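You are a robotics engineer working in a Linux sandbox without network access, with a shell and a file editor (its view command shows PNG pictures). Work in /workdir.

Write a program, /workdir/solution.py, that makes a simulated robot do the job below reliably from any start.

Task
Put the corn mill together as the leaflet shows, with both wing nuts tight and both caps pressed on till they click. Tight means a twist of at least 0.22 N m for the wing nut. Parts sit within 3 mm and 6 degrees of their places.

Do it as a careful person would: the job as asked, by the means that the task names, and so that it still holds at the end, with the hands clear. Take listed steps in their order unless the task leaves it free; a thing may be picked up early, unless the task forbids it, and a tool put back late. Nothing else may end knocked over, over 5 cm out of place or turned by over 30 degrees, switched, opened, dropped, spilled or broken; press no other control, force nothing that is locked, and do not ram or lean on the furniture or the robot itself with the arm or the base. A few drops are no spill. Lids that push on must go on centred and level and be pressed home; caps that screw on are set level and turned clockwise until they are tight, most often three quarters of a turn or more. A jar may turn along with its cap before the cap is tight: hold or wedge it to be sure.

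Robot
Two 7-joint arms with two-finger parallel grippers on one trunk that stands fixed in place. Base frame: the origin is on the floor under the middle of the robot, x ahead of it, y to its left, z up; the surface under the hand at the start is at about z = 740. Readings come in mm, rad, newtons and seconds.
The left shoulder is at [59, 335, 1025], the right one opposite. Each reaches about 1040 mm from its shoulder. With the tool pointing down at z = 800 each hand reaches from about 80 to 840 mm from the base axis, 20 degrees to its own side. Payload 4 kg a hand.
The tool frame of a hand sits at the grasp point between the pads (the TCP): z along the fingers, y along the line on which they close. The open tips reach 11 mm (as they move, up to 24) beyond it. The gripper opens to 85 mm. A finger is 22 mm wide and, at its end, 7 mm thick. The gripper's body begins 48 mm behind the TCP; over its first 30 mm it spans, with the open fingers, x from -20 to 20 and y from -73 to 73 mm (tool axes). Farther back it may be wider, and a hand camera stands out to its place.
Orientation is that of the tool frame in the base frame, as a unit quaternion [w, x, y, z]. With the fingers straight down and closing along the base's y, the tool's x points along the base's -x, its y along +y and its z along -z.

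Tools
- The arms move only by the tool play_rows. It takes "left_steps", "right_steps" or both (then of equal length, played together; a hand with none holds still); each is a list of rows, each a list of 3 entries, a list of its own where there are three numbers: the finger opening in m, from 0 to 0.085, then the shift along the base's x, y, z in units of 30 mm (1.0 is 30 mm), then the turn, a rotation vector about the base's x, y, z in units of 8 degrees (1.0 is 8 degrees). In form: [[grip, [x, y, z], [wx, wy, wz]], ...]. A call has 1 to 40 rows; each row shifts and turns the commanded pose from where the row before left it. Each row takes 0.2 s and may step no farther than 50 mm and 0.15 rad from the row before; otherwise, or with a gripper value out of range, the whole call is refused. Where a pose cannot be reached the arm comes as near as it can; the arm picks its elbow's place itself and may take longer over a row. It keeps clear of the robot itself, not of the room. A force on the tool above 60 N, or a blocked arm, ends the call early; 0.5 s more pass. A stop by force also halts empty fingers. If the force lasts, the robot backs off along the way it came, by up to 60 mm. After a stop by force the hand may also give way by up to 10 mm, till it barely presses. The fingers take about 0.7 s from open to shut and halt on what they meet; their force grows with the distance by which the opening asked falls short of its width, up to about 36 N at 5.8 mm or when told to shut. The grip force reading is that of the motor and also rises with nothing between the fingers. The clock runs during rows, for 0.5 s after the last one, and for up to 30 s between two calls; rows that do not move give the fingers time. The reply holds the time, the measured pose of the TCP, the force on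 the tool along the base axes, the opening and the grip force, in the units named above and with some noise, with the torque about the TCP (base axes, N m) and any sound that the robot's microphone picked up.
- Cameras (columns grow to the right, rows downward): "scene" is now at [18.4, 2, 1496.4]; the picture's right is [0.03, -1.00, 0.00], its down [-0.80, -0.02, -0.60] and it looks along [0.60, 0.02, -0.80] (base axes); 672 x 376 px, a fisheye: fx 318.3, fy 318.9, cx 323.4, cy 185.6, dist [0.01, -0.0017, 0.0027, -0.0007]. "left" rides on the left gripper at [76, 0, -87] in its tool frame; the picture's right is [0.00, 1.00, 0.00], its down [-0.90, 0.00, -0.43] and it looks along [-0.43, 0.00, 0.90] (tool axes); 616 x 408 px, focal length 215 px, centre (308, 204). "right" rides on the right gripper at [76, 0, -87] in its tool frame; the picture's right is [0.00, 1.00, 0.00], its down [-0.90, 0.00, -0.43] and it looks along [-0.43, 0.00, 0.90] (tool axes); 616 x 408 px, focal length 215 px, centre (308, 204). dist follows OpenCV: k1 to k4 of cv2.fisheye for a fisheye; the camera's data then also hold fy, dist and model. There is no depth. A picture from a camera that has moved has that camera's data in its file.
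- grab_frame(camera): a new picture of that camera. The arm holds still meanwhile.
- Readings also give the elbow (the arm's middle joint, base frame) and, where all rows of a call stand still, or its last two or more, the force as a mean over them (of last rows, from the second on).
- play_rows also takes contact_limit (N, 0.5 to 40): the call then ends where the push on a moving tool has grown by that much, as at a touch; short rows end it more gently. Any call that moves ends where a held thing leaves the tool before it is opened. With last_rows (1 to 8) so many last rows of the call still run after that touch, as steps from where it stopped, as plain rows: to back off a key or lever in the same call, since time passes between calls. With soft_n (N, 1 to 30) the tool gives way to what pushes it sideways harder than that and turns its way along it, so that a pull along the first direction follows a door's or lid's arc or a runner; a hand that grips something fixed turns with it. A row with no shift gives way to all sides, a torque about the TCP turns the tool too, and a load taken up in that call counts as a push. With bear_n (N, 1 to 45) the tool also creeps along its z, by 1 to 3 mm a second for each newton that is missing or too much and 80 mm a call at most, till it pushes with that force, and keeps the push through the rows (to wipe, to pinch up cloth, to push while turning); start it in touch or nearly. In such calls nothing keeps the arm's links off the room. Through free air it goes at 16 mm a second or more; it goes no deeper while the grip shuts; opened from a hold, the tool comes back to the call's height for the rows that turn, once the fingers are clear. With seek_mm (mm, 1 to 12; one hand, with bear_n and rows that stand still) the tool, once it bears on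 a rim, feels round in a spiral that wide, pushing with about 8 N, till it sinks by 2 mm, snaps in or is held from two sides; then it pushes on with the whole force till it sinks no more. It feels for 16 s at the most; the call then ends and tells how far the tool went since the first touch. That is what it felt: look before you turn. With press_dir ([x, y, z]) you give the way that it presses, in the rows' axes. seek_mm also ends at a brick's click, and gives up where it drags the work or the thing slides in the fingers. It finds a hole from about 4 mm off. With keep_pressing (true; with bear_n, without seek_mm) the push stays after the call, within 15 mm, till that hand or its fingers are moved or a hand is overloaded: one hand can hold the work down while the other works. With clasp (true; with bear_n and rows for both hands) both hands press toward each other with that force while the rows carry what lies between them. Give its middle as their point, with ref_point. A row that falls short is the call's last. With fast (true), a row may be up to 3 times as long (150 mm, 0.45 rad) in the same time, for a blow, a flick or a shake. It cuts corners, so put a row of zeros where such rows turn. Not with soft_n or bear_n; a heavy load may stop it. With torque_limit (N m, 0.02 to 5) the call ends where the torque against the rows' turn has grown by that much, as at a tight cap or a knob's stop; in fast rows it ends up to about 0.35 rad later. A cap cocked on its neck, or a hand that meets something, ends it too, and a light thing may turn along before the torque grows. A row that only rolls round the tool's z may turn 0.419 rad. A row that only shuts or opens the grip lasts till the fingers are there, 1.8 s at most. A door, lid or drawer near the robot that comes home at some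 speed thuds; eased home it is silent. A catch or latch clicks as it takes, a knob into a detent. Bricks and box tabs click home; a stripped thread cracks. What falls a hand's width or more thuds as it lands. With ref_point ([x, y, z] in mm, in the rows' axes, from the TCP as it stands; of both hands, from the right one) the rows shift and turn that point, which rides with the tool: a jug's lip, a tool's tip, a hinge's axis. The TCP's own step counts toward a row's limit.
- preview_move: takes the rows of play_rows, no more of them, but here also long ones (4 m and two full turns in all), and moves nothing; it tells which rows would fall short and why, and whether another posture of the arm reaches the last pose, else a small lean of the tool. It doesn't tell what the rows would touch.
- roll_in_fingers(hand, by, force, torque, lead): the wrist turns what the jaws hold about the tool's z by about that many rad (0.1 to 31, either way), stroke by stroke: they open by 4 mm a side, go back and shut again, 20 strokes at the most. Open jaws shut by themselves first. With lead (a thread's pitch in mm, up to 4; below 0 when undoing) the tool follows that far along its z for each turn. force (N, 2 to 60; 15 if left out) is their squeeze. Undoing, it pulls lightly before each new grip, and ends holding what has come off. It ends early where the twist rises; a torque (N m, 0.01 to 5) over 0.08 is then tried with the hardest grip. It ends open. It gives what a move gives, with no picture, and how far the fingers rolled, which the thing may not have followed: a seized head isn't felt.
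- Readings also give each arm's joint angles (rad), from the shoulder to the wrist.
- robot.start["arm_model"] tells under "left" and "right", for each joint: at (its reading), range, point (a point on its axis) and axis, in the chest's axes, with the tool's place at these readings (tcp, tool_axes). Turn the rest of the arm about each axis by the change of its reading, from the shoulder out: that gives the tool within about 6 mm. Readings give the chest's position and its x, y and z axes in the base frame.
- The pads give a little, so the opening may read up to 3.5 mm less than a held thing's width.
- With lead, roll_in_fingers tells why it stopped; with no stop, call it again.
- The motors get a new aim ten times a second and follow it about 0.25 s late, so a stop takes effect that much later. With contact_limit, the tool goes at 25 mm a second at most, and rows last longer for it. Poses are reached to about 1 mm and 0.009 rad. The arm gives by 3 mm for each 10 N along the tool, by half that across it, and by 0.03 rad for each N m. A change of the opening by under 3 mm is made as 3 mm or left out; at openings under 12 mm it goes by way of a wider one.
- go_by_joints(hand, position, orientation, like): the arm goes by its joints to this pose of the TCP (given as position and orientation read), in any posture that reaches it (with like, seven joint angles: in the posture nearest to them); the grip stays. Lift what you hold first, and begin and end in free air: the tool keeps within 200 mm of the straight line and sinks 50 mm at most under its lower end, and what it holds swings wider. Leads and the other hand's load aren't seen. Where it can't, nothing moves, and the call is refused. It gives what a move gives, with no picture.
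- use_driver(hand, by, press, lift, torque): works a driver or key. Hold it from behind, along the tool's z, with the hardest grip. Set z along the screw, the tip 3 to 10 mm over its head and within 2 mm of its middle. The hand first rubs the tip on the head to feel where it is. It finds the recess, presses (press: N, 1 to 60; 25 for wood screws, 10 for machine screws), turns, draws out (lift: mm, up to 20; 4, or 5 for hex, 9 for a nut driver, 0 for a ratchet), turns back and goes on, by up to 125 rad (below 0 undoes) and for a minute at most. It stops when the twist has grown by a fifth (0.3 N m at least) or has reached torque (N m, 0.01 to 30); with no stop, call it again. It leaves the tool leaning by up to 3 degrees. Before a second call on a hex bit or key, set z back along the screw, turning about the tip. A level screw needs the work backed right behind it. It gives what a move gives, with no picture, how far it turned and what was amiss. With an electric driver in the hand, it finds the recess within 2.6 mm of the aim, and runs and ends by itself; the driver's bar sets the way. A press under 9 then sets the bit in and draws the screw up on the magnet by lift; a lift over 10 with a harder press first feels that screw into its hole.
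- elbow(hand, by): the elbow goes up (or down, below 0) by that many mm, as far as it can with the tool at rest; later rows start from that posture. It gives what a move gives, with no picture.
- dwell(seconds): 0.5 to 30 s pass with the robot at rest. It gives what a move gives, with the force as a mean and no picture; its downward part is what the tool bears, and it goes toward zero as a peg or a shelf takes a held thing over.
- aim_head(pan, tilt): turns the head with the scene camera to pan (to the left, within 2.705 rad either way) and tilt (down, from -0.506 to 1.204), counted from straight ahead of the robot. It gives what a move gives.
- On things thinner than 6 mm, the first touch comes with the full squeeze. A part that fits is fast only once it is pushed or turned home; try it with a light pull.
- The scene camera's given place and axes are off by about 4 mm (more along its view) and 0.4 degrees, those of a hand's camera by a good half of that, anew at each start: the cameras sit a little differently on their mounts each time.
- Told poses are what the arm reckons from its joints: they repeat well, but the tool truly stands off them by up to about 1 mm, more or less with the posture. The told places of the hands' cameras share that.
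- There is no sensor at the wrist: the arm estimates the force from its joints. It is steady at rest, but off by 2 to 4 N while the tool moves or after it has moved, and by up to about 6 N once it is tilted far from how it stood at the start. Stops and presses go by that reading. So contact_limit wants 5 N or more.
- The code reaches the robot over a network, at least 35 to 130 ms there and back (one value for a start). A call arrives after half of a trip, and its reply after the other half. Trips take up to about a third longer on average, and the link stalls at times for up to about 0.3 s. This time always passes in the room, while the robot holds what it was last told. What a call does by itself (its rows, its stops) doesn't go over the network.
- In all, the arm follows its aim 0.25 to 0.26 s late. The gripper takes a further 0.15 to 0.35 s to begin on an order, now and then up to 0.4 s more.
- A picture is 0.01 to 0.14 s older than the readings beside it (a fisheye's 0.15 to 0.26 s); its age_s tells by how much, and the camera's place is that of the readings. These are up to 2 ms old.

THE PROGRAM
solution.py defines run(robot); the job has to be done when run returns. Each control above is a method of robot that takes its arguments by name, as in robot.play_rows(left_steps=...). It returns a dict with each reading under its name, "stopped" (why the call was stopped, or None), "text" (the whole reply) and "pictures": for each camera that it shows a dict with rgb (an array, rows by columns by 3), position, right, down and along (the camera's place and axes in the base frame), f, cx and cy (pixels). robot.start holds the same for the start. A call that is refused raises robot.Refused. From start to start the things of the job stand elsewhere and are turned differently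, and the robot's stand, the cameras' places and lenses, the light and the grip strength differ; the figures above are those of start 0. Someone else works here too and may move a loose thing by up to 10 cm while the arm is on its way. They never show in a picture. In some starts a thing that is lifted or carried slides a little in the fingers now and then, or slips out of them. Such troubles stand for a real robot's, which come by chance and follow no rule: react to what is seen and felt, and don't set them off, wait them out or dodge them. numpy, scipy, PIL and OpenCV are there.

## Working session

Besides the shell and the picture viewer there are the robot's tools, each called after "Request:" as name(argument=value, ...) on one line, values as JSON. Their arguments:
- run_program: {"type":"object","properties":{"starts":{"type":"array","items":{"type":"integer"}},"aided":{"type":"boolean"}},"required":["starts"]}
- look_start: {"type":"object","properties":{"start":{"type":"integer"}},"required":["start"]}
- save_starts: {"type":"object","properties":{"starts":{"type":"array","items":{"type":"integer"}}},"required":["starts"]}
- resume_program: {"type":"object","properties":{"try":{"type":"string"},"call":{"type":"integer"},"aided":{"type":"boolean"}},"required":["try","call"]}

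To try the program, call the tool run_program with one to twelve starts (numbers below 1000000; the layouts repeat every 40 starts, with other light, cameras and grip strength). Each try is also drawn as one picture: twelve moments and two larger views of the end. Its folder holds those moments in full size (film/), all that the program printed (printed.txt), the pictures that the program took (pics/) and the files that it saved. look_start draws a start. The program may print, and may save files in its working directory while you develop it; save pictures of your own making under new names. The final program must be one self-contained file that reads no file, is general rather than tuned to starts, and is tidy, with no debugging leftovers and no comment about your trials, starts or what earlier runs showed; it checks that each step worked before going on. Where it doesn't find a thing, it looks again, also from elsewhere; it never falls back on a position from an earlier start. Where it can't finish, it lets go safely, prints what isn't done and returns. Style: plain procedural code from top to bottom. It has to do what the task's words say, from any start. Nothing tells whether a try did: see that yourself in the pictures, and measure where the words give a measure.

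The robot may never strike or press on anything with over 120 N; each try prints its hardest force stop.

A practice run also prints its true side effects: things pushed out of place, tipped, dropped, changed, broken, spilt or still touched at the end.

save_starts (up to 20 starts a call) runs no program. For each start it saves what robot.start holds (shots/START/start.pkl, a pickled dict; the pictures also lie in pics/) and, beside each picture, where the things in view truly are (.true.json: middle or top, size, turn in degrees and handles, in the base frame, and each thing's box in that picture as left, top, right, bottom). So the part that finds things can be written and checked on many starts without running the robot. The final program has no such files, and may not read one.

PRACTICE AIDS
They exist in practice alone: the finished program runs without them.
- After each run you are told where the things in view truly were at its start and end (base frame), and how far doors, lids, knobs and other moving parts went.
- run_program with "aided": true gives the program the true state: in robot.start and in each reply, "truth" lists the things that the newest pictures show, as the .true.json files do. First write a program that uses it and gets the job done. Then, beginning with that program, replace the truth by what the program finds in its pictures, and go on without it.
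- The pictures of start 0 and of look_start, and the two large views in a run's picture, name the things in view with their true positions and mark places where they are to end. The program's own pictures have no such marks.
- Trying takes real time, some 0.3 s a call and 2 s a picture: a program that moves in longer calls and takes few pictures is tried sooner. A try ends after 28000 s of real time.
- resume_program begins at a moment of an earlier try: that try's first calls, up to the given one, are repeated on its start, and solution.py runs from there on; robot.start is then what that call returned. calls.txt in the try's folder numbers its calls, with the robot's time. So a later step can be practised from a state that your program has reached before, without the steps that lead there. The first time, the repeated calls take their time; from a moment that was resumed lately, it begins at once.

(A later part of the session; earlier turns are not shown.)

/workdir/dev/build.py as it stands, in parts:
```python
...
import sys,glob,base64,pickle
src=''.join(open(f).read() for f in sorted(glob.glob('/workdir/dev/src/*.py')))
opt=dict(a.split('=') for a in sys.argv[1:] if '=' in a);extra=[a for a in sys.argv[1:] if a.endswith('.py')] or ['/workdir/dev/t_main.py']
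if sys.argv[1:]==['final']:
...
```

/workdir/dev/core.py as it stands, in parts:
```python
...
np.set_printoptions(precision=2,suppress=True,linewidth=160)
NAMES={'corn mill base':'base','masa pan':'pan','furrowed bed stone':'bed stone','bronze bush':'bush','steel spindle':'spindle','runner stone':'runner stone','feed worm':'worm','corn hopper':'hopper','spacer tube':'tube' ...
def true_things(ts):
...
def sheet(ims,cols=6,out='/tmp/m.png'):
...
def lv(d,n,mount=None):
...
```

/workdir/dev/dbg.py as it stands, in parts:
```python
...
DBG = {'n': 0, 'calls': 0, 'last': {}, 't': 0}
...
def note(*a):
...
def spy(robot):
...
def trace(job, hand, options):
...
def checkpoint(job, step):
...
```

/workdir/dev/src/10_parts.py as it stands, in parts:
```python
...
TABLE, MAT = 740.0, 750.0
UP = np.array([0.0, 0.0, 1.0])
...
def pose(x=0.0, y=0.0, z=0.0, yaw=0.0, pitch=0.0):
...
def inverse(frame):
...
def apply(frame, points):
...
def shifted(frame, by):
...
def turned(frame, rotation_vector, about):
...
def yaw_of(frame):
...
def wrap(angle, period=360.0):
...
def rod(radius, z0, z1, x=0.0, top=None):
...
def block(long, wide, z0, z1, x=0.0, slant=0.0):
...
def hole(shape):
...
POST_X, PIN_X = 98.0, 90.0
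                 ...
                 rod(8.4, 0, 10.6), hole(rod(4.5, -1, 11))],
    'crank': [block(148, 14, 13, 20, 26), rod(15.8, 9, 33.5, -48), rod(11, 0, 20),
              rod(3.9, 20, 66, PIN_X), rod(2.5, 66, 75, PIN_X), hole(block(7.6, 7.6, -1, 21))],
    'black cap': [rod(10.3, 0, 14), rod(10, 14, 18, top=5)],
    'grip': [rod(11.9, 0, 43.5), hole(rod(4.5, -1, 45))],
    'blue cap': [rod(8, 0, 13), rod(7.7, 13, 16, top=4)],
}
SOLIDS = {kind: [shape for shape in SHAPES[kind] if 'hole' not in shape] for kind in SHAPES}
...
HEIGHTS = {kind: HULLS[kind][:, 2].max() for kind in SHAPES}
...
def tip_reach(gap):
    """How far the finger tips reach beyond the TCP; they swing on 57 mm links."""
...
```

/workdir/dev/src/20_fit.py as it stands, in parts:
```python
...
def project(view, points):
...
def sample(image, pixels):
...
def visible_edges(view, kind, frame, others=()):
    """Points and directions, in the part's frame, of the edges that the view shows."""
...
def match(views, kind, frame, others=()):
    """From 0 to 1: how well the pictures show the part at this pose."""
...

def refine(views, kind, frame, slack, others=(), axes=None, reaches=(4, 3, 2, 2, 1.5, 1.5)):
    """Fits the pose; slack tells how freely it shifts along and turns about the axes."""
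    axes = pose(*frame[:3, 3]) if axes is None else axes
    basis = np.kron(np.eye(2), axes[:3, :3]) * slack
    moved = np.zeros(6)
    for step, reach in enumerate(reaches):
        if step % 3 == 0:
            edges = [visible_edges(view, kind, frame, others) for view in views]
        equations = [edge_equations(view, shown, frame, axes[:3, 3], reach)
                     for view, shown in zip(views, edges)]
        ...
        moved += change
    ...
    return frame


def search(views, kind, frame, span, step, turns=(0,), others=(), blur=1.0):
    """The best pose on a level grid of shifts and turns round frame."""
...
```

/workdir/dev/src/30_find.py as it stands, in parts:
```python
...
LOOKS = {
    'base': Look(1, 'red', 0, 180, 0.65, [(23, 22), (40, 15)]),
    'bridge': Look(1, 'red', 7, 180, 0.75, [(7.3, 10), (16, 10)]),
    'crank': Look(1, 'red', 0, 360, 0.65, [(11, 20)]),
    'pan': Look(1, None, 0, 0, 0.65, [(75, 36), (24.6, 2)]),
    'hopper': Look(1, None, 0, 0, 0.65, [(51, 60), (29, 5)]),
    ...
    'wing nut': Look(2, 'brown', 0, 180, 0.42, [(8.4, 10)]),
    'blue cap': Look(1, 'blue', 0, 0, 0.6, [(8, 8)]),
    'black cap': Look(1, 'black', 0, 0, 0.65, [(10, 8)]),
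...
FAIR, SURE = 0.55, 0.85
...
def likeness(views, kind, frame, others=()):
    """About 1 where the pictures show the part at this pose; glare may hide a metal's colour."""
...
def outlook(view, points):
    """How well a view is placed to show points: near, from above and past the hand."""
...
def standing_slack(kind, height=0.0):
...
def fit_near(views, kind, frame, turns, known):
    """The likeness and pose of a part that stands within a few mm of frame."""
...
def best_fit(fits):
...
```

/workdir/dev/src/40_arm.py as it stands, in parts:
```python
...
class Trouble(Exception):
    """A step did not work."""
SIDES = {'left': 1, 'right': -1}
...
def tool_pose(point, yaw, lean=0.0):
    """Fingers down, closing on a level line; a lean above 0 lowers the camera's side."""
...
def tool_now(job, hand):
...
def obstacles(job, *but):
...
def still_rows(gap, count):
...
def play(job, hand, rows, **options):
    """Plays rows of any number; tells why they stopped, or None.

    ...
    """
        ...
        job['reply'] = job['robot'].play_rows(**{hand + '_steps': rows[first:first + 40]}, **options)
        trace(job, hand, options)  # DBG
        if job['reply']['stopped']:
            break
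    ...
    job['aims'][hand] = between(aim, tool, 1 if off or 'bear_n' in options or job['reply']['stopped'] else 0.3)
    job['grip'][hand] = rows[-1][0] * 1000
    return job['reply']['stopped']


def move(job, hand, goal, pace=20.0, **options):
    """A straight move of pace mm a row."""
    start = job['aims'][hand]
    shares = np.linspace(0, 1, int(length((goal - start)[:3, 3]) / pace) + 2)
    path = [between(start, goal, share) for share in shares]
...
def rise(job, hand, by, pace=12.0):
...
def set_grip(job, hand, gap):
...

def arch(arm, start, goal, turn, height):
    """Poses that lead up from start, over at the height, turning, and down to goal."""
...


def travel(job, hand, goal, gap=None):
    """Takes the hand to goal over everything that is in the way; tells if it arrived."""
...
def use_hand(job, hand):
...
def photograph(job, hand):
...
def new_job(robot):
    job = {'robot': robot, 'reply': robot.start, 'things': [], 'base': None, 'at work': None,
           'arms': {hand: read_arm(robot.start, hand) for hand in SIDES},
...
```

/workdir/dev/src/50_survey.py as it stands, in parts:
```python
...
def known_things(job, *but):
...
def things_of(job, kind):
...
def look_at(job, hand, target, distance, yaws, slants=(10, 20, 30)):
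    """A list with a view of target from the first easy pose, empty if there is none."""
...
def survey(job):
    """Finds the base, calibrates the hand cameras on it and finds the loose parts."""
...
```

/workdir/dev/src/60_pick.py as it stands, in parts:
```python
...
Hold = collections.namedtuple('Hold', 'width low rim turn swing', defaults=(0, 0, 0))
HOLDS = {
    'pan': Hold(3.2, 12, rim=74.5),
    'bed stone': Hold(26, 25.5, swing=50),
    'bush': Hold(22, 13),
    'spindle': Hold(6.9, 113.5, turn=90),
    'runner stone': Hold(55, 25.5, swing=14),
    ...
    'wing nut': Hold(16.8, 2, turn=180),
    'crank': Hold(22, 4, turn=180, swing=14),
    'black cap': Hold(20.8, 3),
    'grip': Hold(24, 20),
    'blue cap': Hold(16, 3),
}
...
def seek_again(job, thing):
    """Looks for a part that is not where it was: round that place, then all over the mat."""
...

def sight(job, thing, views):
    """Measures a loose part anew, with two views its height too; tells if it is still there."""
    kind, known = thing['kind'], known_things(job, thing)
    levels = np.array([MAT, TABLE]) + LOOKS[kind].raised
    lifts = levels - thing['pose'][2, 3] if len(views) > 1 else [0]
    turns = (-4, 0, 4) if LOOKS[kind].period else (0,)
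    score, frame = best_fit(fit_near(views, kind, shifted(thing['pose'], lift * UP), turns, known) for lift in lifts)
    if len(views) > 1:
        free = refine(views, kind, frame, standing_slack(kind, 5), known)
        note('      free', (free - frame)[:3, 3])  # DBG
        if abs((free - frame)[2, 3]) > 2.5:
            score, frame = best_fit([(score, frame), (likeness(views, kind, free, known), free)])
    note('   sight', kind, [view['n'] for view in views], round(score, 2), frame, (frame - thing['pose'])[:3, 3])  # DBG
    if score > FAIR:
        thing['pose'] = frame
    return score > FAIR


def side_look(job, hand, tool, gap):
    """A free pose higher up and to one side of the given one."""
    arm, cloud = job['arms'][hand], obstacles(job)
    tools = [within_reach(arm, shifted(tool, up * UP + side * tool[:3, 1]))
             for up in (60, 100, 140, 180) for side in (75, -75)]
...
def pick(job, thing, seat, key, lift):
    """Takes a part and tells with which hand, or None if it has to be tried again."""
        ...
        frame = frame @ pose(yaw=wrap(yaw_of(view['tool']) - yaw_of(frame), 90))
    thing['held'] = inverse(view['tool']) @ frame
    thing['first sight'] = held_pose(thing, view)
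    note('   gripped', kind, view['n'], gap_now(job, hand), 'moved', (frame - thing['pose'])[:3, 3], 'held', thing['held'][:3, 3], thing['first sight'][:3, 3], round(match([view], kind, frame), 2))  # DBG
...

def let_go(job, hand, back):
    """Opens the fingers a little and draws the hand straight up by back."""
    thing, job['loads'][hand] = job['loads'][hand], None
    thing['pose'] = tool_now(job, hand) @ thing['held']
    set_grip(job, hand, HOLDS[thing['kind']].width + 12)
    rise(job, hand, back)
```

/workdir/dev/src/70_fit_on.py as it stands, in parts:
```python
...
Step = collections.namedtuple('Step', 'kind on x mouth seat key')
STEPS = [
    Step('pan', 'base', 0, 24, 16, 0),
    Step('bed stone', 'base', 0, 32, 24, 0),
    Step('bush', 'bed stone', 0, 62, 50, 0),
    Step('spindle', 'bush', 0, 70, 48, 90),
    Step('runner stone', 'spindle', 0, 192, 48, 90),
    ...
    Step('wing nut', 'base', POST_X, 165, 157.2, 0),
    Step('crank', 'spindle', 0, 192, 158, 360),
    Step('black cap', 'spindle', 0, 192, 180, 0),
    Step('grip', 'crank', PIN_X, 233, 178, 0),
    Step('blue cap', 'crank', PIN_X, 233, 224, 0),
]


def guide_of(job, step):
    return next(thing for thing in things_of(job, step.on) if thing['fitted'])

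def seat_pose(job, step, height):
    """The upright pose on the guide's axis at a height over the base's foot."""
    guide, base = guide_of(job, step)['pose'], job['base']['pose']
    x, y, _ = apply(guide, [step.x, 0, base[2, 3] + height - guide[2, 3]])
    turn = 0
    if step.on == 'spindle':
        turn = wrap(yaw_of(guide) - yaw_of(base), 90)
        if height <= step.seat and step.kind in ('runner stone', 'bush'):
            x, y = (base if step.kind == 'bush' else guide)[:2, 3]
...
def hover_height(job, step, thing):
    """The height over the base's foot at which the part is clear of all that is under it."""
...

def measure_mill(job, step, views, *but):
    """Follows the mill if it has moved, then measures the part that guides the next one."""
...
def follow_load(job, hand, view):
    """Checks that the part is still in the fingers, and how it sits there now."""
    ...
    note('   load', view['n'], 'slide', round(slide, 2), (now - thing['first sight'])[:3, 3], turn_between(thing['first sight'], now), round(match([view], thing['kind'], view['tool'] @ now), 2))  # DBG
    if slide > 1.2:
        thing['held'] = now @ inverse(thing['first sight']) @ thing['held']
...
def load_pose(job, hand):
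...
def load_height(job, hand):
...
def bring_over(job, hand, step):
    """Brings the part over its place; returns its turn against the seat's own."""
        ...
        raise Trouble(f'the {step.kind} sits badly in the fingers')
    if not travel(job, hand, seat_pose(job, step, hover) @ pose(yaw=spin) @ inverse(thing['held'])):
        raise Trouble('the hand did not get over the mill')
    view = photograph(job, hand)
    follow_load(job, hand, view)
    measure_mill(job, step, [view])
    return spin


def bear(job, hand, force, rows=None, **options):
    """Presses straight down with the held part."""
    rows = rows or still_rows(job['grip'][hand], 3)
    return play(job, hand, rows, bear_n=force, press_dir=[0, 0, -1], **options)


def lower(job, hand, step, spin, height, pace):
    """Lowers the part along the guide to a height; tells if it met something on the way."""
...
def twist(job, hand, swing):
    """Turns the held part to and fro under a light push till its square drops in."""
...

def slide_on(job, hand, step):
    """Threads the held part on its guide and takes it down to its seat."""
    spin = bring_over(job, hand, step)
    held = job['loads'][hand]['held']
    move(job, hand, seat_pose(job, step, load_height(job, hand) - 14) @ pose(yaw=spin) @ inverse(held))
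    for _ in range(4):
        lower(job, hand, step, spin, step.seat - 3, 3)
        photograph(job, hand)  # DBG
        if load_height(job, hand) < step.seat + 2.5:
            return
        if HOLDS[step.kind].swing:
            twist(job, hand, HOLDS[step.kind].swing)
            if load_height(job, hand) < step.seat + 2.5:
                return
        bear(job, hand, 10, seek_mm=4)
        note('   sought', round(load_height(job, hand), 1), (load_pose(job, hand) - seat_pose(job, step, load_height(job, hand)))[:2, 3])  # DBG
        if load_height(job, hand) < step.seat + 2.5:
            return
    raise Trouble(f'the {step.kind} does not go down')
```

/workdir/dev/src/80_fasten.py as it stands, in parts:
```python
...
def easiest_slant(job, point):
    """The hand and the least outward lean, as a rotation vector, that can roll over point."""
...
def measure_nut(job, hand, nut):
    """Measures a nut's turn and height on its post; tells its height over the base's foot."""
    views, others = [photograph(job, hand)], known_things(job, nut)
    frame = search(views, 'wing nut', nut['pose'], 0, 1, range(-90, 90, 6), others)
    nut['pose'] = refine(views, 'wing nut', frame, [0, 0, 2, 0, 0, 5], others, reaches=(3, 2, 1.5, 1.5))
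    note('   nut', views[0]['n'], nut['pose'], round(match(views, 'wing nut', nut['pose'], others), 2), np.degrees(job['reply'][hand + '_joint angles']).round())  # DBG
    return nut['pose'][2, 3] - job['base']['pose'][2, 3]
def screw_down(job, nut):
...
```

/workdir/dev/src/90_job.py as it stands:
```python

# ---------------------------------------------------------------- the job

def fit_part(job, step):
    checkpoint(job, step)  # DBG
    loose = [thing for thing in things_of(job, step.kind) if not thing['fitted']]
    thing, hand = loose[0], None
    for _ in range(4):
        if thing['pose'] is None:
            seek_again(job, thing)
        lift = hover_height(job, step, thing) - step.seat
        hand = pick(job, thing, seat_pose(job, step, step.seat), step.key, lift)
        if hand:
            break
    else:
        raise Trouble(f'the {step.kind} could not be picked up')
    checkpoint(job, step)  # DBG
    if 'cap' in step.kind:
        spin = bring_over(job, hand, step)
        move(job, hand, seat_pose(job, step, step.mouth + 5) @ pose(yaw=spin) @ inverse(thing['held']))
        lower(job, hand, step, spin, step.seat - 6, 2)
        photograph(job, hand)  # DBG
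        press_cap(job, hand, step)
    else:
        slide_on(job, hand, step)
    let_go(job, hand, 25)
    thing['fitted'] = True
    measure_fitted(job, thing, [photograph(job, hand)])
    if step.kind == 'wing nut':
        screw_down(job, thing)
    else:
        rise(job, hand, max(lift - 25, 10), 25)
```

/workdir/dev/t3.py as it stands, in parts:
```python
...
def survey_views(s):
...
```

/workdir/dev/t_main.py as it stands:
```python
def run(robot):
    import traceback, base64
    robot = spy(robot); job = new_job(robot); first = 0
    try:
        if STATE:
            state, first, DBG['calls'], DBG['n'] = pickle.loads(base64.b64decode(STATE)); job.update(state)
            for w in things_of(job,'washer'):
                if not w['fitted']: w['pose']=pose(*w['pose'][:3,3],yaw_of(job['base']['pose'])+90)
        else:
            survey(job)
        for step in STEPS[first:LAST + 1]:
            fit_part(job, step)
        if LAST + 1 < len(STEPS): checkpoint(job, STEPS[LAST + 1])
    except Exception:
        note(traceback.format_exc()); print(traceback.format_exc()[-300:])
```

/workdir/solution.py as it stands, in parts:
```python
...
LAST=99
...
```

View /tmp/m.png

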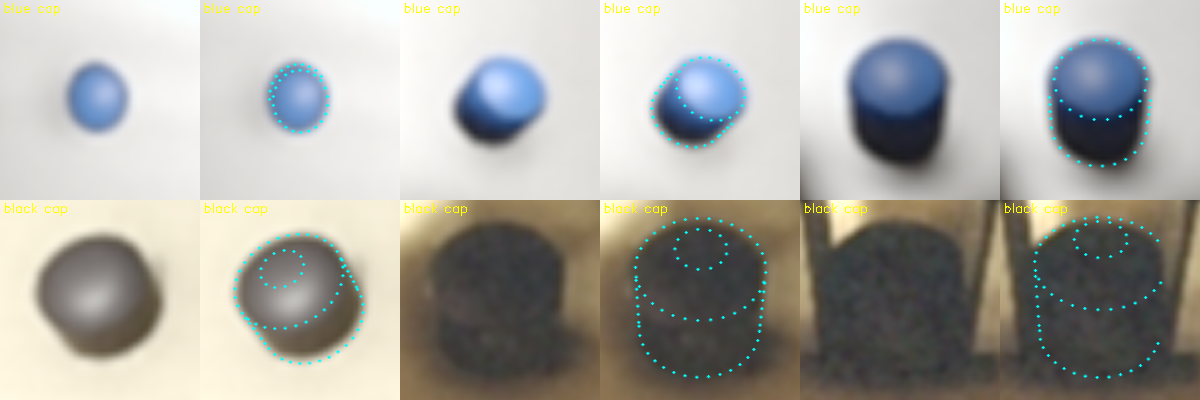

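```bash
cd /workdir/dev; git init -q . 2>/dev/null; git add -A >/dev/null 2>&1; git -c user.name=a -c user.email=a@b commit -qm a; cat > /tmp/ed.py <<'E'
def sub(f,a,b,n=1):
    p='/workdir/dev/'+(f if '.' in f else __import__('glob').glob(f'src/{f}*',root_dir='/workdir/dev')[0]);s=open(p).read()
    assert s.count(a)>=1,(f,a[:60]);assert n==0 or s.count(a)==n,(f,a[:60],s.count(a));open(p,'w').write(s.replace(a,b))
def fn(name,new):
    import glob,re
    for p in glob.glob('/workdir/dev/src/*.py'):
        s=open(p).read();m=re.search(r'^def %s\(.*?(?=^\n\n\S|\Z)'%name,s,re.S|re.M)
        if m:
            new=new.strip('\n')
            open(p,'w').write(s[:m.start()]+new+'\n'+s[m.end():] if new else s[:m.start()-2]+s[m.end():]);return
    raise KeyError(name)
E
cp /tmp/ed.py ed.py; cat > /tmp/a.py <<'E'
from ed import *
sub('10',"""    'crank': [block(148, 14, 13, 20, 26), rod(15.8, 9, 33.5, -48), rod(11, 0, 20),
              rod(3.9, 20, 66, PIN_X), rod(2.5, 66, 75, PIN_X), hole(block(7.6, 7.6, -1, 21))],
    'black cap': [rod(10.3, 0, 14), rod(10, 14, 18, top=5)],""","""    'crank': [block(148, 13.8, 15.2, 22, 26), rod(15.6, 14.5, 33.8, -48), rod(11, 0, 22),
              rod(3.9, 22, 66.5, PIN_X), rod(2.3, 66.5, 75, PIN_X), hole(block(7.4, 7.4, -1, 23))],
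    'black cap': [rod(10.1, 0, 15)],""")
sub('10',"""    'blue cap': [rod(8, 0, 13), rod(7.7, 13, 16, top=4)],
""","""    'blue cap': [rod(7.1, 0, 12.6)],
    'post': [rod(3.9, 110, 164.5)],
""")
sub('30',"[(11, 20)]),\n    'pan'","[(11, 22)]),\n    'pan'")
sub('30',"0.6, [(8, 8)]","0.7, [(7.1, 8)]")
sub('60',"'blue cap': Hold(16, 3)","'blue cap': Hold(14.4, 3)")
sub('60',"'crank': Hold(22, 4,","'crank': Hold(22, 5,")
sub('20','''def refine(views, kind, frame, slack, others=(), axes=None, reaches=(4, 3, 2, 2, 1.5, 1.5)):
    """Fits the pose; slack tells how freely it shifts along and turns about the axes."""
    axes = pose(*frame[:3, 3]) if axes is None else axes
    basis = np.kron(np.eye(2), axes[:3, :3]) * slack
    moved = np.zeros(6)
    for step, reach in enumerate(reaches):
        if step % 3 == 0:
            edges = [visible_edges(view, kind, frame, others) for view in views]
''','''def group_edges(view, group, frame, others):
    """Like visible_edges, for parts (kind, pose in frame) that move as one."""
    placed = [(kind, frame @ local) for kind, local in group]
    found = []
    for i, (_, local) in enumerate(group):
        edges = visible_edges(view, *placed[i], [*others, *placed[:i], *placed[i + 1:]])
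        found.append(np.c_[apply(local, edges[:, :3]), edges[:, 3:] @ local[:3, :3].T])
    return np.vstack(found)


def refine(views, kind, frame, slack, others=(), axes=None, reaches=(4, 3, 2, 2, 1.5, 1.5), riders=()):
    """Fits the pose; slack tells how freely it shifts along and turns about the axes."""
    axes = pose(*frame[:3, 3]) if axes is None else axes
    basis = np.kron(np.eye(2), axes[:3, :3]) * slack
    group = [(name, inverse(frame) @ place) for name, place in [(kind, frame), *riders]]
    moved = np.zeros(6)
    for step, reach in enumerate(reaches):
        if step % 3 == 0:
            edges = [group_edges(view, group, frame, others) for view in views]
''')
sub('40',"""        trace(job, hand, options)  # DBG
""","""        job['sounds'] += [line for line in job['reply']['text'].splitlines() if line.startswith('heard')]
        trace(job, hand, options)  # DBG
""")
sub('40',"""    job['grip'][hand] = rows[-1][0] * 1000
    return""","""    job['grip'][hand] = rows[-1][0] * 1000
    load = job['loads'][hand]
    if load:
        load['pose'] = tool @ load['held']
        if 'left the tool' in str(job['reply']['stopped']):
            job['loads'][hand] = None
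            raise Trouble(f"the {load['kind']} slipped out of the fingers")
    return""")
sub('40',"'at work': None,","'at work': None, 'sounds': [],")
fn('sight','''
def sight(job, thing, views):
    """Measures a loose part anew, with two views its height too; tells if it is still there."""
    kind, known = thing['kind'], known_things(job, thing)
    levels = np.array([MAT, TABLE]) + LOOKS[kind].raised
    lifts = levels - thing['pose'][2, 3] if len(views) > 1 else [0]
    turns = (-4, 0, 4) if LOOKS[kind].period else (0,)
    score, frame = best_fit(fit_near(views, kind, shifted(thing['pose'], lift * UP), turns, known) for lift in lifts)
    if len(views) > 1:
        free = refine(views, kind, frame, standing_slack(kind, 5), known)
        note('      free', (free - frame)[:3, 3])  # DBG
        if abs((free - frame)[2, 3]) > 2.5 and free[2, 3] > TABLE - 1:
            score, frame = best_fit([(score, frame), (likeness(views, kind, free, known), free)])
    matches = [match([view], kind, frame, known) for view in views]
    note('   sight', kind, [view['n'] for view in views], round(score, 2), np.array(matches), frame, (frame - thing['pose'])[:3, 3])  # DBG
    if score < FAIR or matches[-1] < 0.3 * matches[0]:
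        return False
    thing['pose'] = frame
    return True
''')
fn('let_go','''
def let_go(job, hand, back):
    """Opens the fingers a little and draws the hand straight up by back."""
    thing, job['loads'][hand] = job['loads'][hand], None
    set_grip(job, hand, HOLDS[thing['kind']].width + 12)
    rise(job, hand, back)


def put_back(job, hand):
    """Sets the held part down where it was taken from."""
    thing = job['loads'][hand]
    goal = thing['taken from'] @ inverse(thing['held'])
    travel(job, hand, shifted(goal, 45 * UP))
    move(job, hand, shifted(goal, -2 * UP), 3, contact_limit=9)
    if thing['pose'][2, 3] > thing['taken from'][2, 3] + 3:
        bear(job, hand, 8, seek_mm=4)
    let_go(job, hand, 45)
    thing['pose'] = thing['taken from']
''')
sub('60',"    thing['held'] = inverse(view['tool']) @ frame\n","    thing['held'], thing['taken from'] = inverse(view['tool']) @ frame, frame\n")
fn('bear','')
sub('40','''def arch(''','''def bear(job, hand, force, rows=None, **options):
    """Presses straight down with that force."""
    rows = rows or still_rows(job['grip'][hand], 3)
    return play(job, hand, rows, bear_n=force, press_dir=[0, 0, -1], **options)


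def arch(''')
sub('70',"""    Step('crank', 'spindle', 0, 192, 158, 360),
    Step('black cap', 'spindle', 0, 192, 180, 0),
    Step('grip', 'crank', PIN_X, 233, 178, 0),
    Step('blue cap', 'crank', PIN_X, 233, 224, 0),
]""","""    Step('crank', 'spindle', 0, 192, 159.5, 360),
    Step('black cap', 'spindle', 0, 192, 182, 0),
    Step('grip', 'crank', PIN_X, 232, 179, 0),
    Step('blue cap', 'crank', PIN_X, 232, 224, 0),
]
CRANK_SAG = 1.6""")
fn('seat_pose','''
def seat_pose(job, step, height):
    """The upright pose on the guide's axis at a height over the base's foot."""
    guide, base = guide_of(job, step)['pose'] @ pose(step.x), job['base']['pose']
    x, y, _ = apply(guide, (base[2, 3] + height - guide[2, 3]) * UP)
    turn = wrap(yaw_of(guide) - yaw_of(base), 90) if step.on == 'spindle' else 0
    return pose(x, y, base[2, 3] + height, yaw_of(base) + turn)
''')
fn('guide_of','''
def fitted_things(job, *kinds):
    return [thing for thing in job['things'] if thing['fitted'] and thing['kind'] in kinds]


def guide_of(job, step):
    return min(fitted_things(job, step.on), key=lambda thing: thing['pose'][2, 3])
''')
fn('measure_mill','''
def measure_group(job, things, views, slack, followers=()):
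    """Fits things that move as one, the first of them setting the axes, and moves followers along."""
    (kind, frame), *riders = [(thing['kind'], thing['pose']) for thing in things]
    fitted = refine(views, kind, frame, slack, known_things(job, *things), frame, riders=riders)
    note('   measured', kind, views[-1]['n'], apply(fitted, [PIN_X * (kind == 'crank'), 0, HEIGHTS[kind]]) - apply(frame, [PIN_X * (kind == 'crank'), 0, HEIGHTS[kind]]), fitted if kind == 'base' else inverse(job['base']['pose']) @ fitted, round(match(views, kind, fitted, known_things(job, *things)), 2))  # DBG
    for thing in followers or things:
        thing['pose'] = fitted @ inverse(frame) @ thing['pose']


def measure_mill(job, step, views):
    """Measures the mill, then the part of it that guides the next one."""
    guide, mill = guide_of(job, step), fitted_things(job, *LOOKS)
    measure_group(job, fitted_things(job, 'base', 'bridge'), views, [1, 1, 0, 0, 0, 0.3], mill)
    if step.on == 'crank':
        arm = fitted_things(job, 'crank', 'grip')
        frame = search(views, 'crank', guide['pose'], 0, 1, np.arange(-20, 21, 2), known_things(job, *arm))
        for thing in arm[::-1]:
            thing['pose'] = frame @ inverse(guide['pose']) @ thing['pose']
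        measure_group(job, arm, views, [0.5, 0.5, 0.3, 0.7, 0.5, 3])
    elif step.on == 'spindle':
        lean = 0.3 if fitted_things(job, 'washer') else 1
        measure_group(job, [guide], views, [0.1, 0.1, 0, lean, lean, 3])
    elif step.on != 'base':
        measure_group(job, [guide], views, [0.7, 0.7, 0, 0, 0, 0])
    elif step.x:
        post = guide['pose'] @ pose(step.x)
        frame = refine(views, 'post', post, [0.5, 0.5, 0, 0, 0, 0], known_things(job, guide), reaches=(2, 1.5, 1.5))
        note('   post', (frame - post)[:2, 3], round(match(views, 'post', frame, known_things(job, guide)), 2))  # DBG
        for thing in mill:
            thing['pose'] = frame @ inverse(post) @ thing['pose']
''')
fn('measure_fitted','')
sub('70',"    if slide > 1.2:","    if slide > 2.2:")
sub('70',"""    if not travel(job, hand, seat_pose(job, step, hover) @ pose(yaw=spin) @ inverse(thing['held'])):
        raise Trouble('the hand did not get over the mill')
    view = photograph(job, hand)
    follow_load(job, hand, view)
    measure_mill(job, step, [view])
""","""    tools, views = [seat_pose(job, step, hover) @ pose(yaw=spin) @ inverse(thing['held'])], []
    if step.on == 'crank':
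        tools.insert(0, side_look(job, hand, tools[0], 30))
    for tool in tools:
        if not travel(job, hand, tool):
            raise Trouble('the hand did not get over the mill')
        views.append(photograph(job, hand))
    follow_load(job, hand, views[-1])
    measure_mill(job, step, views)
""")
sub('60',"    arm, cloud = job['arms'][hand], obstacles(job)\n","    arm, cloud = job['arms'][hand], obstacles(job, job['loads'][hand])\n")
fn('lower','''
def lower(job, hand, step, spin, aside=(0, 0, 0)):
    """Lowers the part along its guide till it bears on something."""
    for _ in range(4):
        height = load_height(job, hand)
        goal = seat_pose(job, step, step.seat - 5) @ pose(yaw=spin) @ inverse(job['loads'][hand]['held'])
        stopped = move(job, hand, shifted(goal, aside), 3, contact_limit=9)
        note('   lower', step.seat, '->', round(load_height(job, hand), 1), (tool_now(job, hand) - goal)[:2, 3])  # DBG
        if not stopped or is_down(job, hand, step) or load_height(job, hand) > height - 1.5:
            return


def is_down(job, hand, step):
    return load_height(job, hand) < step.seat + 3


def peck(job, hand, step, spin):
    """Tries places round the aim, lifting between them, so that the crank is not dragged along."""
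    for radius, angle in [(1.2, angle) for angle in range(0, 360, 90)] + [(2.2, angle) for angle in range(22, 360, 45)]:
        aside = radius * pose(yaw=angle)[:3, 0]
        rise(job, hand, 4)
        tool = seat_pose(job, step, step.mouth + 4) @ pose(yaw=spin) @ inverse(job['loads'][hand]['held'])
        move(job, hand, shifted(tool, aside))
        lower(job, hand, step, spin, aside)
        if is_down(job, hand, step):
            return
''')
fn('slide_on','''
def slide_on(job, hand, step):
    """Threads the held part on its guide and takes it down to its seat."""
    spin = bring_over(job, hand, step)
    held = job['loads'][hand]['held']
    move(job, hand, seat_pose(job, step, load_height(job, hand) - 14) @ pose(yaw=spin) @ inverse(held))
    for _ in range(4):
        lower(job, hand, step, spin)
        photograph(job, hand)  # DBG
        if not is_down(job, hand, step) and step.kind == 'blue cap':
            peck(job, hand, step, spin)
        if not is_down(job, hand, step) and HOLDS[step.kind].swing:
            twist(job, hand, HOLDS[step.kind].swing)
        if not is_down(job, hand, step):
            bear(job, hand, 10, seek_mm=4)
            note('   sought', round(load_height(job, hand), 1), (load_pose(job, hand) - seat_pose(job, step, load_height(job, hand)))[:2, 3])  # DBG
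        if is_down(job, hand, step):
            return
    raise Trouble(f'the {step.kind} does not go down')


def leave_on_seat(job, hand, step):
    """Lets the part go and sees that it is home."""
    thing = job['loads'][hand]
    frame = pose(*seat_pose(job, step, step.seat)[:3, 3], yaw_of(thing['pose']), CRANK_SAG * (step.kind == 'crank'))
    if step.on == 'crank':
        frame[:3, :3] = guide_of(job, step)['pose'][:3, :3]
    if step.kind == 'bridge' or step.kind == 'bush' and step.on == 'spindle':
        frame = job['base']['pose'] @ pose(z=step.seat)
    let_go(job, hand, 25)
    thing['pose'], thing['fitted'] = frame, True
    views = [photograph(job, hand)]
    measure_mill(job, step, views)
    if step.kind != 'bridge':
        lean = 1.0 * (step.kind == 'spindle')
        measure_group(job, [thing], views, [0.7, 0.7, 0, lean, lean, 2 * bool(LOOKS[step.kind].period)])
''')
fn('press_cap','''
def press_cap(job, cap):
    """Presses on a cap with the shut fingers, harder and harder, till it clicks."""
    top = apply(cap['pose'], (HEIGHTS[cap['kind']] + 2) * UP)
    hand, slant, yaw = easiest_slant(job, top)
    use_hand(job, hand)
    tool = turned(tool_pose(top + tip_reach(0) * UP, yaw + 90 * np.sign(wrap(yaw_of(job['aims'][hand]) - yaw))), slant, top)
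    travel(job, hand, shifted(tool, 12 * UP))
    set_grip(job, hand, 0.0)
    move(job, hand, shifted(tool, -6 * UP), 2, contact_limit=8)
    photograph(job, hand)  # DBG
    for force in (10, 16, 22, 28, 34, 40, 45):
        bear(job, hand, force, still_rows(0, 6))
        note('   pressed', force, (tool_now(job, hand) - tool)[:3, 3])  # DBG
        if any('snap' in sound for sound in job['sounds']):
            break
    photograph(job, hand)  # DBG
    bear(job, hand, 10, still_rows(0, 6))  # DBG
    note('   pressed', 10, (tool_now(job, hand) - tool)[:3, 3])  # DBG
    rise(job, hand, 25, 5)
    photograph(job, hand)  # DBG
''')
sub('80',"[0, 0, 2, 0, 0, 5]","[0.3, 0.3, 1, 0, 0, 5]")
sub('80',"""    views, others = [photograph(job, hand)], known_things(job, nut)
    frame = search(views, 'wing nut', nut['pose'], 0, 1, range(-90, 90, 6), others)
    nut['pose'] = refine(""","""    views, others = [photograph(job, hand)], known_things(job, nut)
    frame = search(views, 'wing nut', nut['pose'], 0, 1, range(-90, 90, 6), others)
    frame = refine(""")
sub('80',"""    note('   nut', views[0]['n'], nut['pose'], round(match(views, 'wing nut', nut['pose'], others), 2), np.degrees(job['reply'][hand + '_joint angles']).round())  # DBG""","""    nut['pose'] = pose(*nut['pose'][:2, 3], frame[2, 3], yaw_of(frame))
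    note('   nut', views[0]['n'], frame, round(match(views, 'wing nut', frame, others), 2))  # DBG""")
open('/workdir/dev/src/90_job.py','w').write('''

# ---------------------------------------------------------------- the job

def fetch(job, step):
    """Picks up a loose part for the step; tells with which hand."""
    loose = [thing for thing in things_of(job, step.kind) if not thing['fitted']]
    thing = min(loose, key=lambda thing: thing['pose'] is None)
    for _ in range(4):
        if thing['pose'] is None:
            seek_again(job, thing)
        lift = hover_height(job, step, thing) - step.seat
        hand = pick(job, thing, seat_pose(job, step, step.seat), step.key, lift)
        if hand:
            return hand
    raise Trouble(f'the {step.kind} could not be picked up')


def empty_hands(job):
    for hand in SIDES:
        if job['loads'][hand]:
            rise(job, hand, max(250 - load_height(job, hand), 5))
            put_back(job, hand)


def place_part(job, step):
    """Brings the step's part to its seat, with new tries after a mishap."""
    for tries_left in (2, 1, 0):
        try:
            hand = fetch(job, step)
            thing = job['loads'][hand]
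            checkpoint(job, step)  # DBG
            slide_on(job, hand, step)
            leave_on_seat(job, hand, step)
            return hand, thing
        except Trouble as trouble:
            print(f'{step.kind}: {trouble}')
            note('TROUBLE', trouble)  # DBG
            photograph(job, job['at work'])  # DBG
            if not tries_left:
                raise
            empty_hands(job)


def do_step(job, step):
    checkpoint(job, step)  # DBG
    job['sounds'] = []
    hand, thing = place_part(job, step)
    if step.kind == 'wing nut':
        screw_down(job, thing)
    elif step.kind in ('black cap', 'blue cap'):
        press_cap(job, thing)
    else:
        rise(job, hand, max(hover_height(job, step, thing) - step.seat - 25, 10), 25)
''')
open('/workdir/dev/t_main.py','w').write('''def run(robot):
    import traceback, base64
    robot = spy(robot); job = new_job(robot); first = 0
    try:
        if STATE:
            state, first, DBG['calls'], DBG['n'] = pickle.loads(base64.b64decode(STATE)); job.update(state)
        else:
            survey(job)
        for step in STEPS[first:LAST + 1]:
            do_step(job, step)
        if LAST + 1 < len(STEPS): checkpoint(job, STEPS[LAST + 1])
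        else:
            look_at(job, 'right', job['base']['pose'][:3, 3] + 170 * UP, 230, (180, 150), (55, 50, 45, 40))
            print('END')
    except Exception:
        note(traceback.format_exc()); print(traceback.format_exc()[-100:])
''')
E
python3 /tmp/a.py; python3 build.py from=016_start1:15
```

```text
resume 016_start1 call 521
1653 linesbash: git: command not found
```

Request:
resume_program(try="016_start1", call=521, aided=true)

```text
start 1: the program ran to its end; ended at 1390 s after 178 calls; force stops 0; side effects: none; picture: runs/017_start1/film.png
truly, at the start (base frame, mm): corn mill base middle [504.0, 4.0, 832.0], turned -96.0 degrees; masa pan middle [536.0, 395.0, 768.0], turned 77.0 degrees; furrowed bed stone middle [559.0, 210.0, 769.0], turned -60.0 degrees; bronze bush middle [403.0, 100.0, 760.0], turned -96.0 degrees; bronze bush middle [398.0, 50.0, 760.0], turned -96.0 degrees; steel spindle middle [536.0, -170.0, 822.0], turned -96.0 degrees; runner stone middle [366.0, 332.0, 769.0], turned 81.0 degrees; feed worm middle [392.0, -4.0, 765.0], turned -96.0 degrees; corn hopper middle [404.0, 206.0, 780.0], turned -96.0 degrees; spacer tube middle [530.0, -230.0, 811.0], turned -96.0 degrees; spacer tube middle [525.0, -284.0, 811.0], turned -96.0 degrees; bridge bar middle [333.0, 2.0, 762.0], turned -96.0 degrees; washer middle [314.0, -177.0, 758.0], turned -96.0 degrees; washer middle [309.0, -227.0, 758.0], turned -96.0 degrees; crank arm middle [448.0, -244.0, 788.0], turned -96.0 degrees; wooden crank grip middle [320.0, -336.0, 772.0], turned 177.0 degrees
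truly, at the end (base frame, mm): corn mill base middle [504.0, 5.0, 832.0], turned -96.0 degrees; masa pan middle [504.0, 5.0, 784.0], turned 78.0 degrees; furrowed bed stone middle [504.0, 5.0, 793.0], turned -94.0 degrees; bronze bush middle [504.0, 5.0, 896.0], turned -114.0 degrees; bronze bush middle [503.0, 5.0, 810.0], turned -119.0 degrees; steel spindle middle [503.0, 5.0, 870.0], turned -95.0 degrees; runner stone middle [503.0, 5.0, 817.0], turned 175.0 degrees; feed worm middle [504.0, 5.0, 852.0], turned 83.0 degrees; corn hopper middle [503.0, 5.0, 852.0], turned -88.0 degrees; spacer tube middle [494.0, -93.0, 827.0], turned -101.0 degrees; spacer tube middle [513.0, 102.0, 827.0], turned -101.0 degrees; bridge bar middle [504.0, 4.0, 893.0], turned -96.0 degrees; washer middle [513.0, 103.0, 899.0], turned -106.0 degrees; washer middle [494.0, -93.0, 899.0], turned -81.0 degrees; crank arm middle [502.0, -13.0, 948.0], turned -94.0 degrees; wooden crank grip middle [497.0, -84.0, 954.0], turned -116.0 degrees
blue cap: the blue cap could not be picked up
blue cap: the blue cap could not be picked up
blue cap: the blue cap could not be picked up
(f'the {step.kind} could not be picked up')
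<run_path>.Trouble: the blue cap could not be picked up
```

```bash
cd /workdir/dev; ./lg | head -75 | cut -c1-170
```

```text
== step 15 crank call 521 t 0
   plan crank (2.38 (right 84.08 0 0))
   sight crank [139] 1.1 [0.71] <449.8 -226.2 750.0 yaw -95.8> [0.14 0.33 0. ]
      free [-0.03 -0.05 0.19]
   sight crank [139, 140] 1.09 [0.71 0.7 ] <449.8 -226.1 750.0 yaw -95.8> [-0.05 0.09 0. ]
   gripped crank 141 22 moved [-0.1 0.19 0. ] held [ 0.08 0.28 29.1 ] [ 0.46 0.29 28.86] 0.5
== step 15h crank call 530 t 1172
   load 142 slide 1.32 [-0.53 -0.09 0.29] [ 0.07 -0.55 -0.09] 0.59
   measured base 142 [-0.73 2.12 0. ] <503.6 4.0 750.0 yaw -95.9> 0.63
   measured spindle 142 [0. 0. 0.] <0.6 1.2 48.3 yaw 91.0 tilt 0.6> 0
   lower 159.5 -> 159.8 [0.03 0.51]
   measured base 144 [0.13 0.38 0. ] <503.7 4.4 750.0 yaw -95.9> 0.65
   measured spindle 144 [-0.46 0.23 -0.01] <0.6 1.2 48.3 yaw 91.2 tilt 0.7> 0.61
   measured crank 144 [-0.14 0.25 0.01] <-0.5 0.2 159.5 yaw 1.0 tilt 1.6> 0.57
== step 16 black cap call 539 t 1186
   plan black cap (2.155 (right 270 10 0))
   sight black cap [145] 1.34 [0.87] <351.5 -152.9 750.0> [-0.13 0.01 0. ]
      free [ 0.18 -0.53 -1.03]
   sight black cap [145, 146] 1.06 [0.87 0.51] <351.7 -152.8 750.0> [0.11 0.09 0. ]
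   gripped black cap 147 20.8 moved [0.5 0.71 0. ] held [ 2.45 0.06 28.3 ] [ 2.41 0.07 28.38] 0.24
== step 16h black cap call 548 t 1202
   load 148 slide 1.01 [-0.54 -0.03 0.61] [ 0.01 -1.54 0. ] 0.47
   measured base 148 [ 0.59 -0.05 0. ] <504.3 4.3 750.0 yaw -95.6> 0.58
   measured spindle 148 [ 0.2 0.18 -0. ] <0.6 1.2 48.3 yaw 91.3 tilt 0.8> 0.07
    #552 1209 r cont=9 [504.2 8. 961.6] yaw -79.3 F [-0.7 -2. 2.8] Tz 0.08 gap 20.8 | STOP7: force
   lower 182 -> 183.3 [0.12 0.51]
   measured base 150 [ 0.05 -0.03 0. ] <504.4 4.3 750.0 yaw -95.5> 0.54
   measured spindle 150 [ 0. -0. 0.] <0.6 1.2 48.3 yaw 91.3 tilt 0.8> -0.01
   measured black cap 150 [0.23 0.03 0. ] <-0.9 0.4 182.0 yaw 106.1> 0.61
    #559 1218 r cont=8 [504.3 5.3 973.9] yaw -52.8 F [-0.4 1.7 1.9] Tz 0.01 gap 0 | STOP9: force
    #561 1220 r bear=10 [504.8 5.6 973.6] yaw -52.8 F [ 0.5 0.4 10.8] Tz 0.01 gap 0 | 
   pressed 10 [-0.04 0.46 0.92]
    #562 1222 r bear=16 [505.2 5.9 973.4] yaw -52.8 F [ 0. 0.3 16.6] Tz 0.01 gap 0 | 
   pressed 16 [0.36 0.76 0.72]
    #563 1224 r bear=22 [505.1 5.8 972.5] yaw -52.9 F [ 1.5 -4.2 21.9] Tz 0.03 gap 0 | heard: snap
   pressed 22 [ 0.26 0.66 -0.18]
    #565 1226 r bear=10 [504.6 5.7 972.5] yaw -52.8 F [ 2.1 -0.9 9.5] Tz 0.02 gap 0 | 
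   pressed 10 [-0.24 0.56 -0.18]
== step 17 grip call 567 t 1227
   plan grip (2.222 (right 210 10 0))
   sight grip [154] 1.06 [0.76] <320.5 -335.8 750.0> [ 0.54 -0.18 0. ]
      free [-0.34 -0.08 -1. ]
   sight grip [154, 155] 1.01 [0.75 0.69] <320.6 -335.8 750.0> [0.19 0.03 0. ]
   gripped grip 156 24 moved [ 0.91 -0.27 0. ] held [ 5.35 0.46 44.14] [ 5.54 0.46 44.36] 0.38
== step 17h grip call 576 t 1243
   load 158 slide 4.15 [-3.49 -0.19 1.83] [ 0.05 -2.64 -0. ] 0.54
   measured base 158 [ 0.02 -0.33 0. ] <504.4 4.0 750.0 yaw -95.8> 0.76
   measured crank 158 [0.91 0.48 0.59] <-0.7 0.3 159.6 yaw 1.1 tilt 1.4> 0.59
    #582 1256 r cont=9 [ 497.4 -83. 1015.9] yaw -81.0 F [-2.6 -1.7 -0.6] Tz 0.12 gap 24 | STOP9: force
   lower 179 -> 220.1 [ 0.76 -1.45]
    #583 1260 r cont=9 [498. -82.3 973.9] yaw -81.0 F [ 1.6 -2.6 2.4] Tz 0.05 gap 24 | STOP16: force
   lower 179 -> 178.1 [ 1.36 -0.75]
   measured base 160 [0.28 0.44 0. ] <504.7 4.4 750.0 yaw -95.6> 0.7
   measured crank 160 [-0.21 0.36 -0.11] <-1.0 0.4 159.4 yaw 1.1 tilt 1.3> 0.45
   measured grip 160 [-0.14 0.57 0.01] <88.9 2.0 178.9 yaw 1.1 tilt 1.3> 0.68
== step 18 blue cap call 588 t 1265
   plan blue cap (3.747 (right 345 0 0))
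   sight blue cap [161] 1.21 [0.84] <576.7 -343.7 740.0> [ 1.76 -0.58 0. ]
      free [-0.17 0.18 0.5 ]
   sight blue cap [161, 162] 1.11 [0.84 0.71] <576.8 -343.6 740.0> [0.03 0.09 0. ]
    #594 1275 r cont=9 [ 576.8 -342.6 772.8] yaw -14.8 F [-1.3 -0.4 0.7] Tz -0.08 gap 35.6 | STOP6: force
   missed blue cap 35.6 [-0.15 -0.01 6.91]
   plan blue cap (3.872 (right 345 0 0))
   sight blue cap [163] 1.22 [0.86] <577.0 -343.5 740.0> [0.24 0.04 0. ]
      free [-0.26 0.29 0.74]
   sight blue cap [163, 164] 1.12 [0.85 0.71] <577.0 -343.4 740.0> [0.04 0.11 0. ]
    #603 1285 r cont=9 [ 577.5 -342.8 772.6] yaw -15.2 F [ 0.8 -1.4 1.5] Tz -0.07 gap 35.6 | STOP6: force
   missed blue cap 35.6 [ 0.07 -0.47 7.11]
   plan blue cap (3.887 (right 345 0 0))
   sight blue cap [165] 1.19 [0.84] <576.9 -343.5 740.0> [-0.13 -0.05 0. ]
      free [-0.04 0.03 0.13]
   sight blue cap [165, 166] 1.06 [0.83 0.66] <576.9 -343.4 740.0> [-0.01 0.06 0. ]
    #612 1295 r cont=9 [ 577.1 -343.5 772.7] yaw -14.8 F [-0.3 -1.6 1.6] Tz 0.03 gap 35.6 | STOP6: force
   missed blue cap 35.6 [ 0.01 -0.18 6.91]
   plan blue cap (3.878 (right 345 0 0))
```

```bash
cd /workdir/dev; export OMP_NUM_THREADS=1; sed -i "s/'wing nut':'wing nut'}/'wing nut':'wing nut','black spindle cap':'black cap'}/" core.py; cat > /tmp/a.py <<'E'
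import sys;sys.path.insert(0,'/workdir/dev')
from core import *
d='/workdir/runs/017_start1'
for n,k in ((141,'crank'),(142,'crank'),(147,'black'),(148,'black'),(150,'black'),(153,'black'),(155,'grip'),(156,'grip'),(157,'grip'),(158,'grip'),(159,'grip'),(160,'grip'),(160,'crank'),(162,'blue')):
    v=lv(d,n)
    for t in v['truth']:
        if k in t['name'] and not (k=='crank' and 'grip' in t['name']): print(n,t['name'],t['centre'],t['foot_top_z'],t['tilt'],t['yaw'],t['size'],apply(inverse(v['tool']),t['centre']))
t=[t for t in lv(d,157)['things'] if t['kind']=='grip'][0];print(apply(t['held'],22*UP),apply(t['first sight'],22*UP))
t=[t for t in lv(d,159)['things'] if t['kind']=='grip'][0];print(apply(t['held'],22*UP),apply(t['first sight'],22*UP))
E
python3 /tmp/a.py; python3 vw.py 017_start1 156:grip+ 158:grip 158:grip+ 157:crank 158:crank+ 162:blue
```

```text
141 crank arm [448.0, -244.0, 788.0] [750.0, 825.0] 0 -96.0 [164.0, 32.0, 76.0] [18.31  0.   -8.88]
142 crank arm [503.0, -16.0, 1000.0] [962.0, 1038.0] 0 -95.0 [164.0, 32.0, 76.0] [18.73 -0.14 -8.95]
155 wooden crank grip [320.0, -336.0, 772.0] [750.0, 794.0] 0 177.0 [24.0, 24.0, 44.0] [ 6.63  0.2  58.23]
156 wooden crank grip [321.0, -336.0, 772.0] [750.0, 794.0] 0 177.0 [24.0, 24.0, 44.0] [ 1.09  0.12 22.55]
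157 wooden crank grip [424.0, -101.0, 1084.0] [1062.0, 1106.0] 0 -114.0 [24.0, 24.0, 44.0] [ 0.68  0.34 22.83]
158 wooden crank grip [497.0, -88.0, 1024.0] [1002.0, 1046.0] 0 -114.0 [24.0, 24.0, 44.0] [ 0.84 -0.34 22.89]
159 wooden crank grip [499.0, -85.0, 952.0] [930.0, 974.0] 0 -116.0 [24.0, 24.0, 44.0] [-0.06  0.47 22.08]
160 wooden crank grip [498.0, -84.0, 954.0] [932.0, 976.0] 0 -116.0 [24.0, 24.0, 44.0] [ 2.35  0.51 44.25]
160 crank arm [503.0, -13.0, 948.0] [910.0, 986.0] 0 -94.0 [164.0, 32.0, 76.0] [71.78 17.08 41.67]
[ 1.54  0.44 22.47] [ 1.5   0.45 22.73]
[-0.93  0.28 24.15] [-0.99  0.28 24.4 ]
```

View /tmp/m.png

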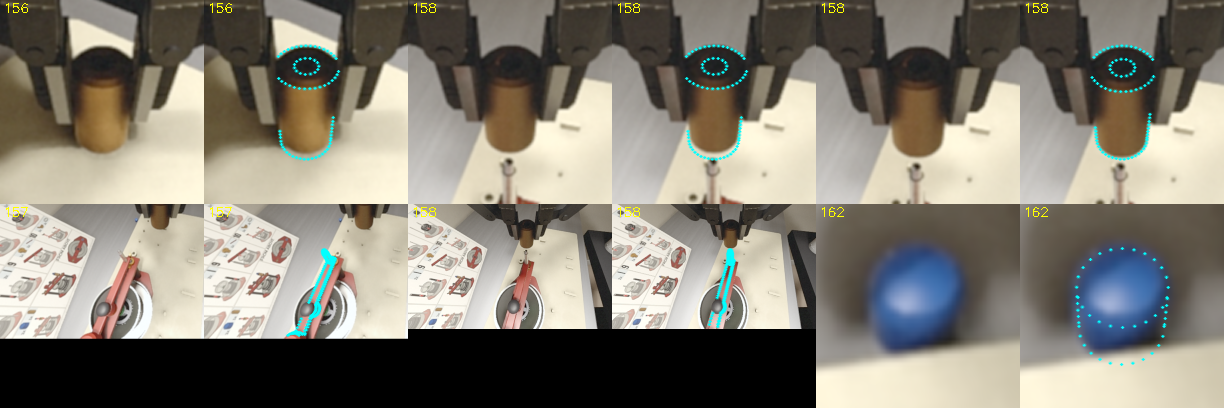

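```bash
cd /workdir/dev; export OMP_NUM_THREADS=1; cat > /tmp/a.py <<'E'
import sys;sys.path.insert(0,'/workdir/dev')
from core import *
from t3 import survey_views
ims=[]
for s in (4,6,8,19):
    V,T,b=survey_views(s)
    y,x=np.mgrid[220:-340:-2,-600:600:2];P=apply(b,np.dstack([x,y,0*x]).astype(float))
    W=np.array([outlook(v,P) for v in V])**4+1e-12;I=sum(w[...,None]*sample(v['rgb'],project(v,P)) for v,w in zip(V,W))/W.sum(0)[...,None]
    im=np.uint8(I)[:,:,::-1].copy()
    for g in range(-500,600,100): cv2.line(im,((g+600)//2,0),((g+600)//2,8),(255,0,0));cv2.putText(im,str(g),((g+600)//2-12,18),0,.3,(255,0,0))
    for g in range(-300,300,100): cv2.line(im,(0,(220-g)//2),(8,(220-g)//2),(255,0,0));cv2.putText(im,str(g),(10,(220-g)//2+3),0,.3,(255,0,0))
    G=I[...,0]-I[...,2]+I.mean(2)*.5;gx=np.median(np.diff(G[70:200],axis=1),0);gy=np.median(np.diff(G[:,100:450],axis=0),1)
    print(s,x[0,gx.argmax()]+1,x[0,gx.argmin()]+1,y[gy.argmax(),0]-1,y[gy.argmin(),0]-1)
    ims.append(im)
sheet(ims,2)
E
python3 /tmp/a.py
```

```text
4 441 435 97 -251
6 -433 435 97 -217
8 -269 335 199 37
19 455 409 183 71
```

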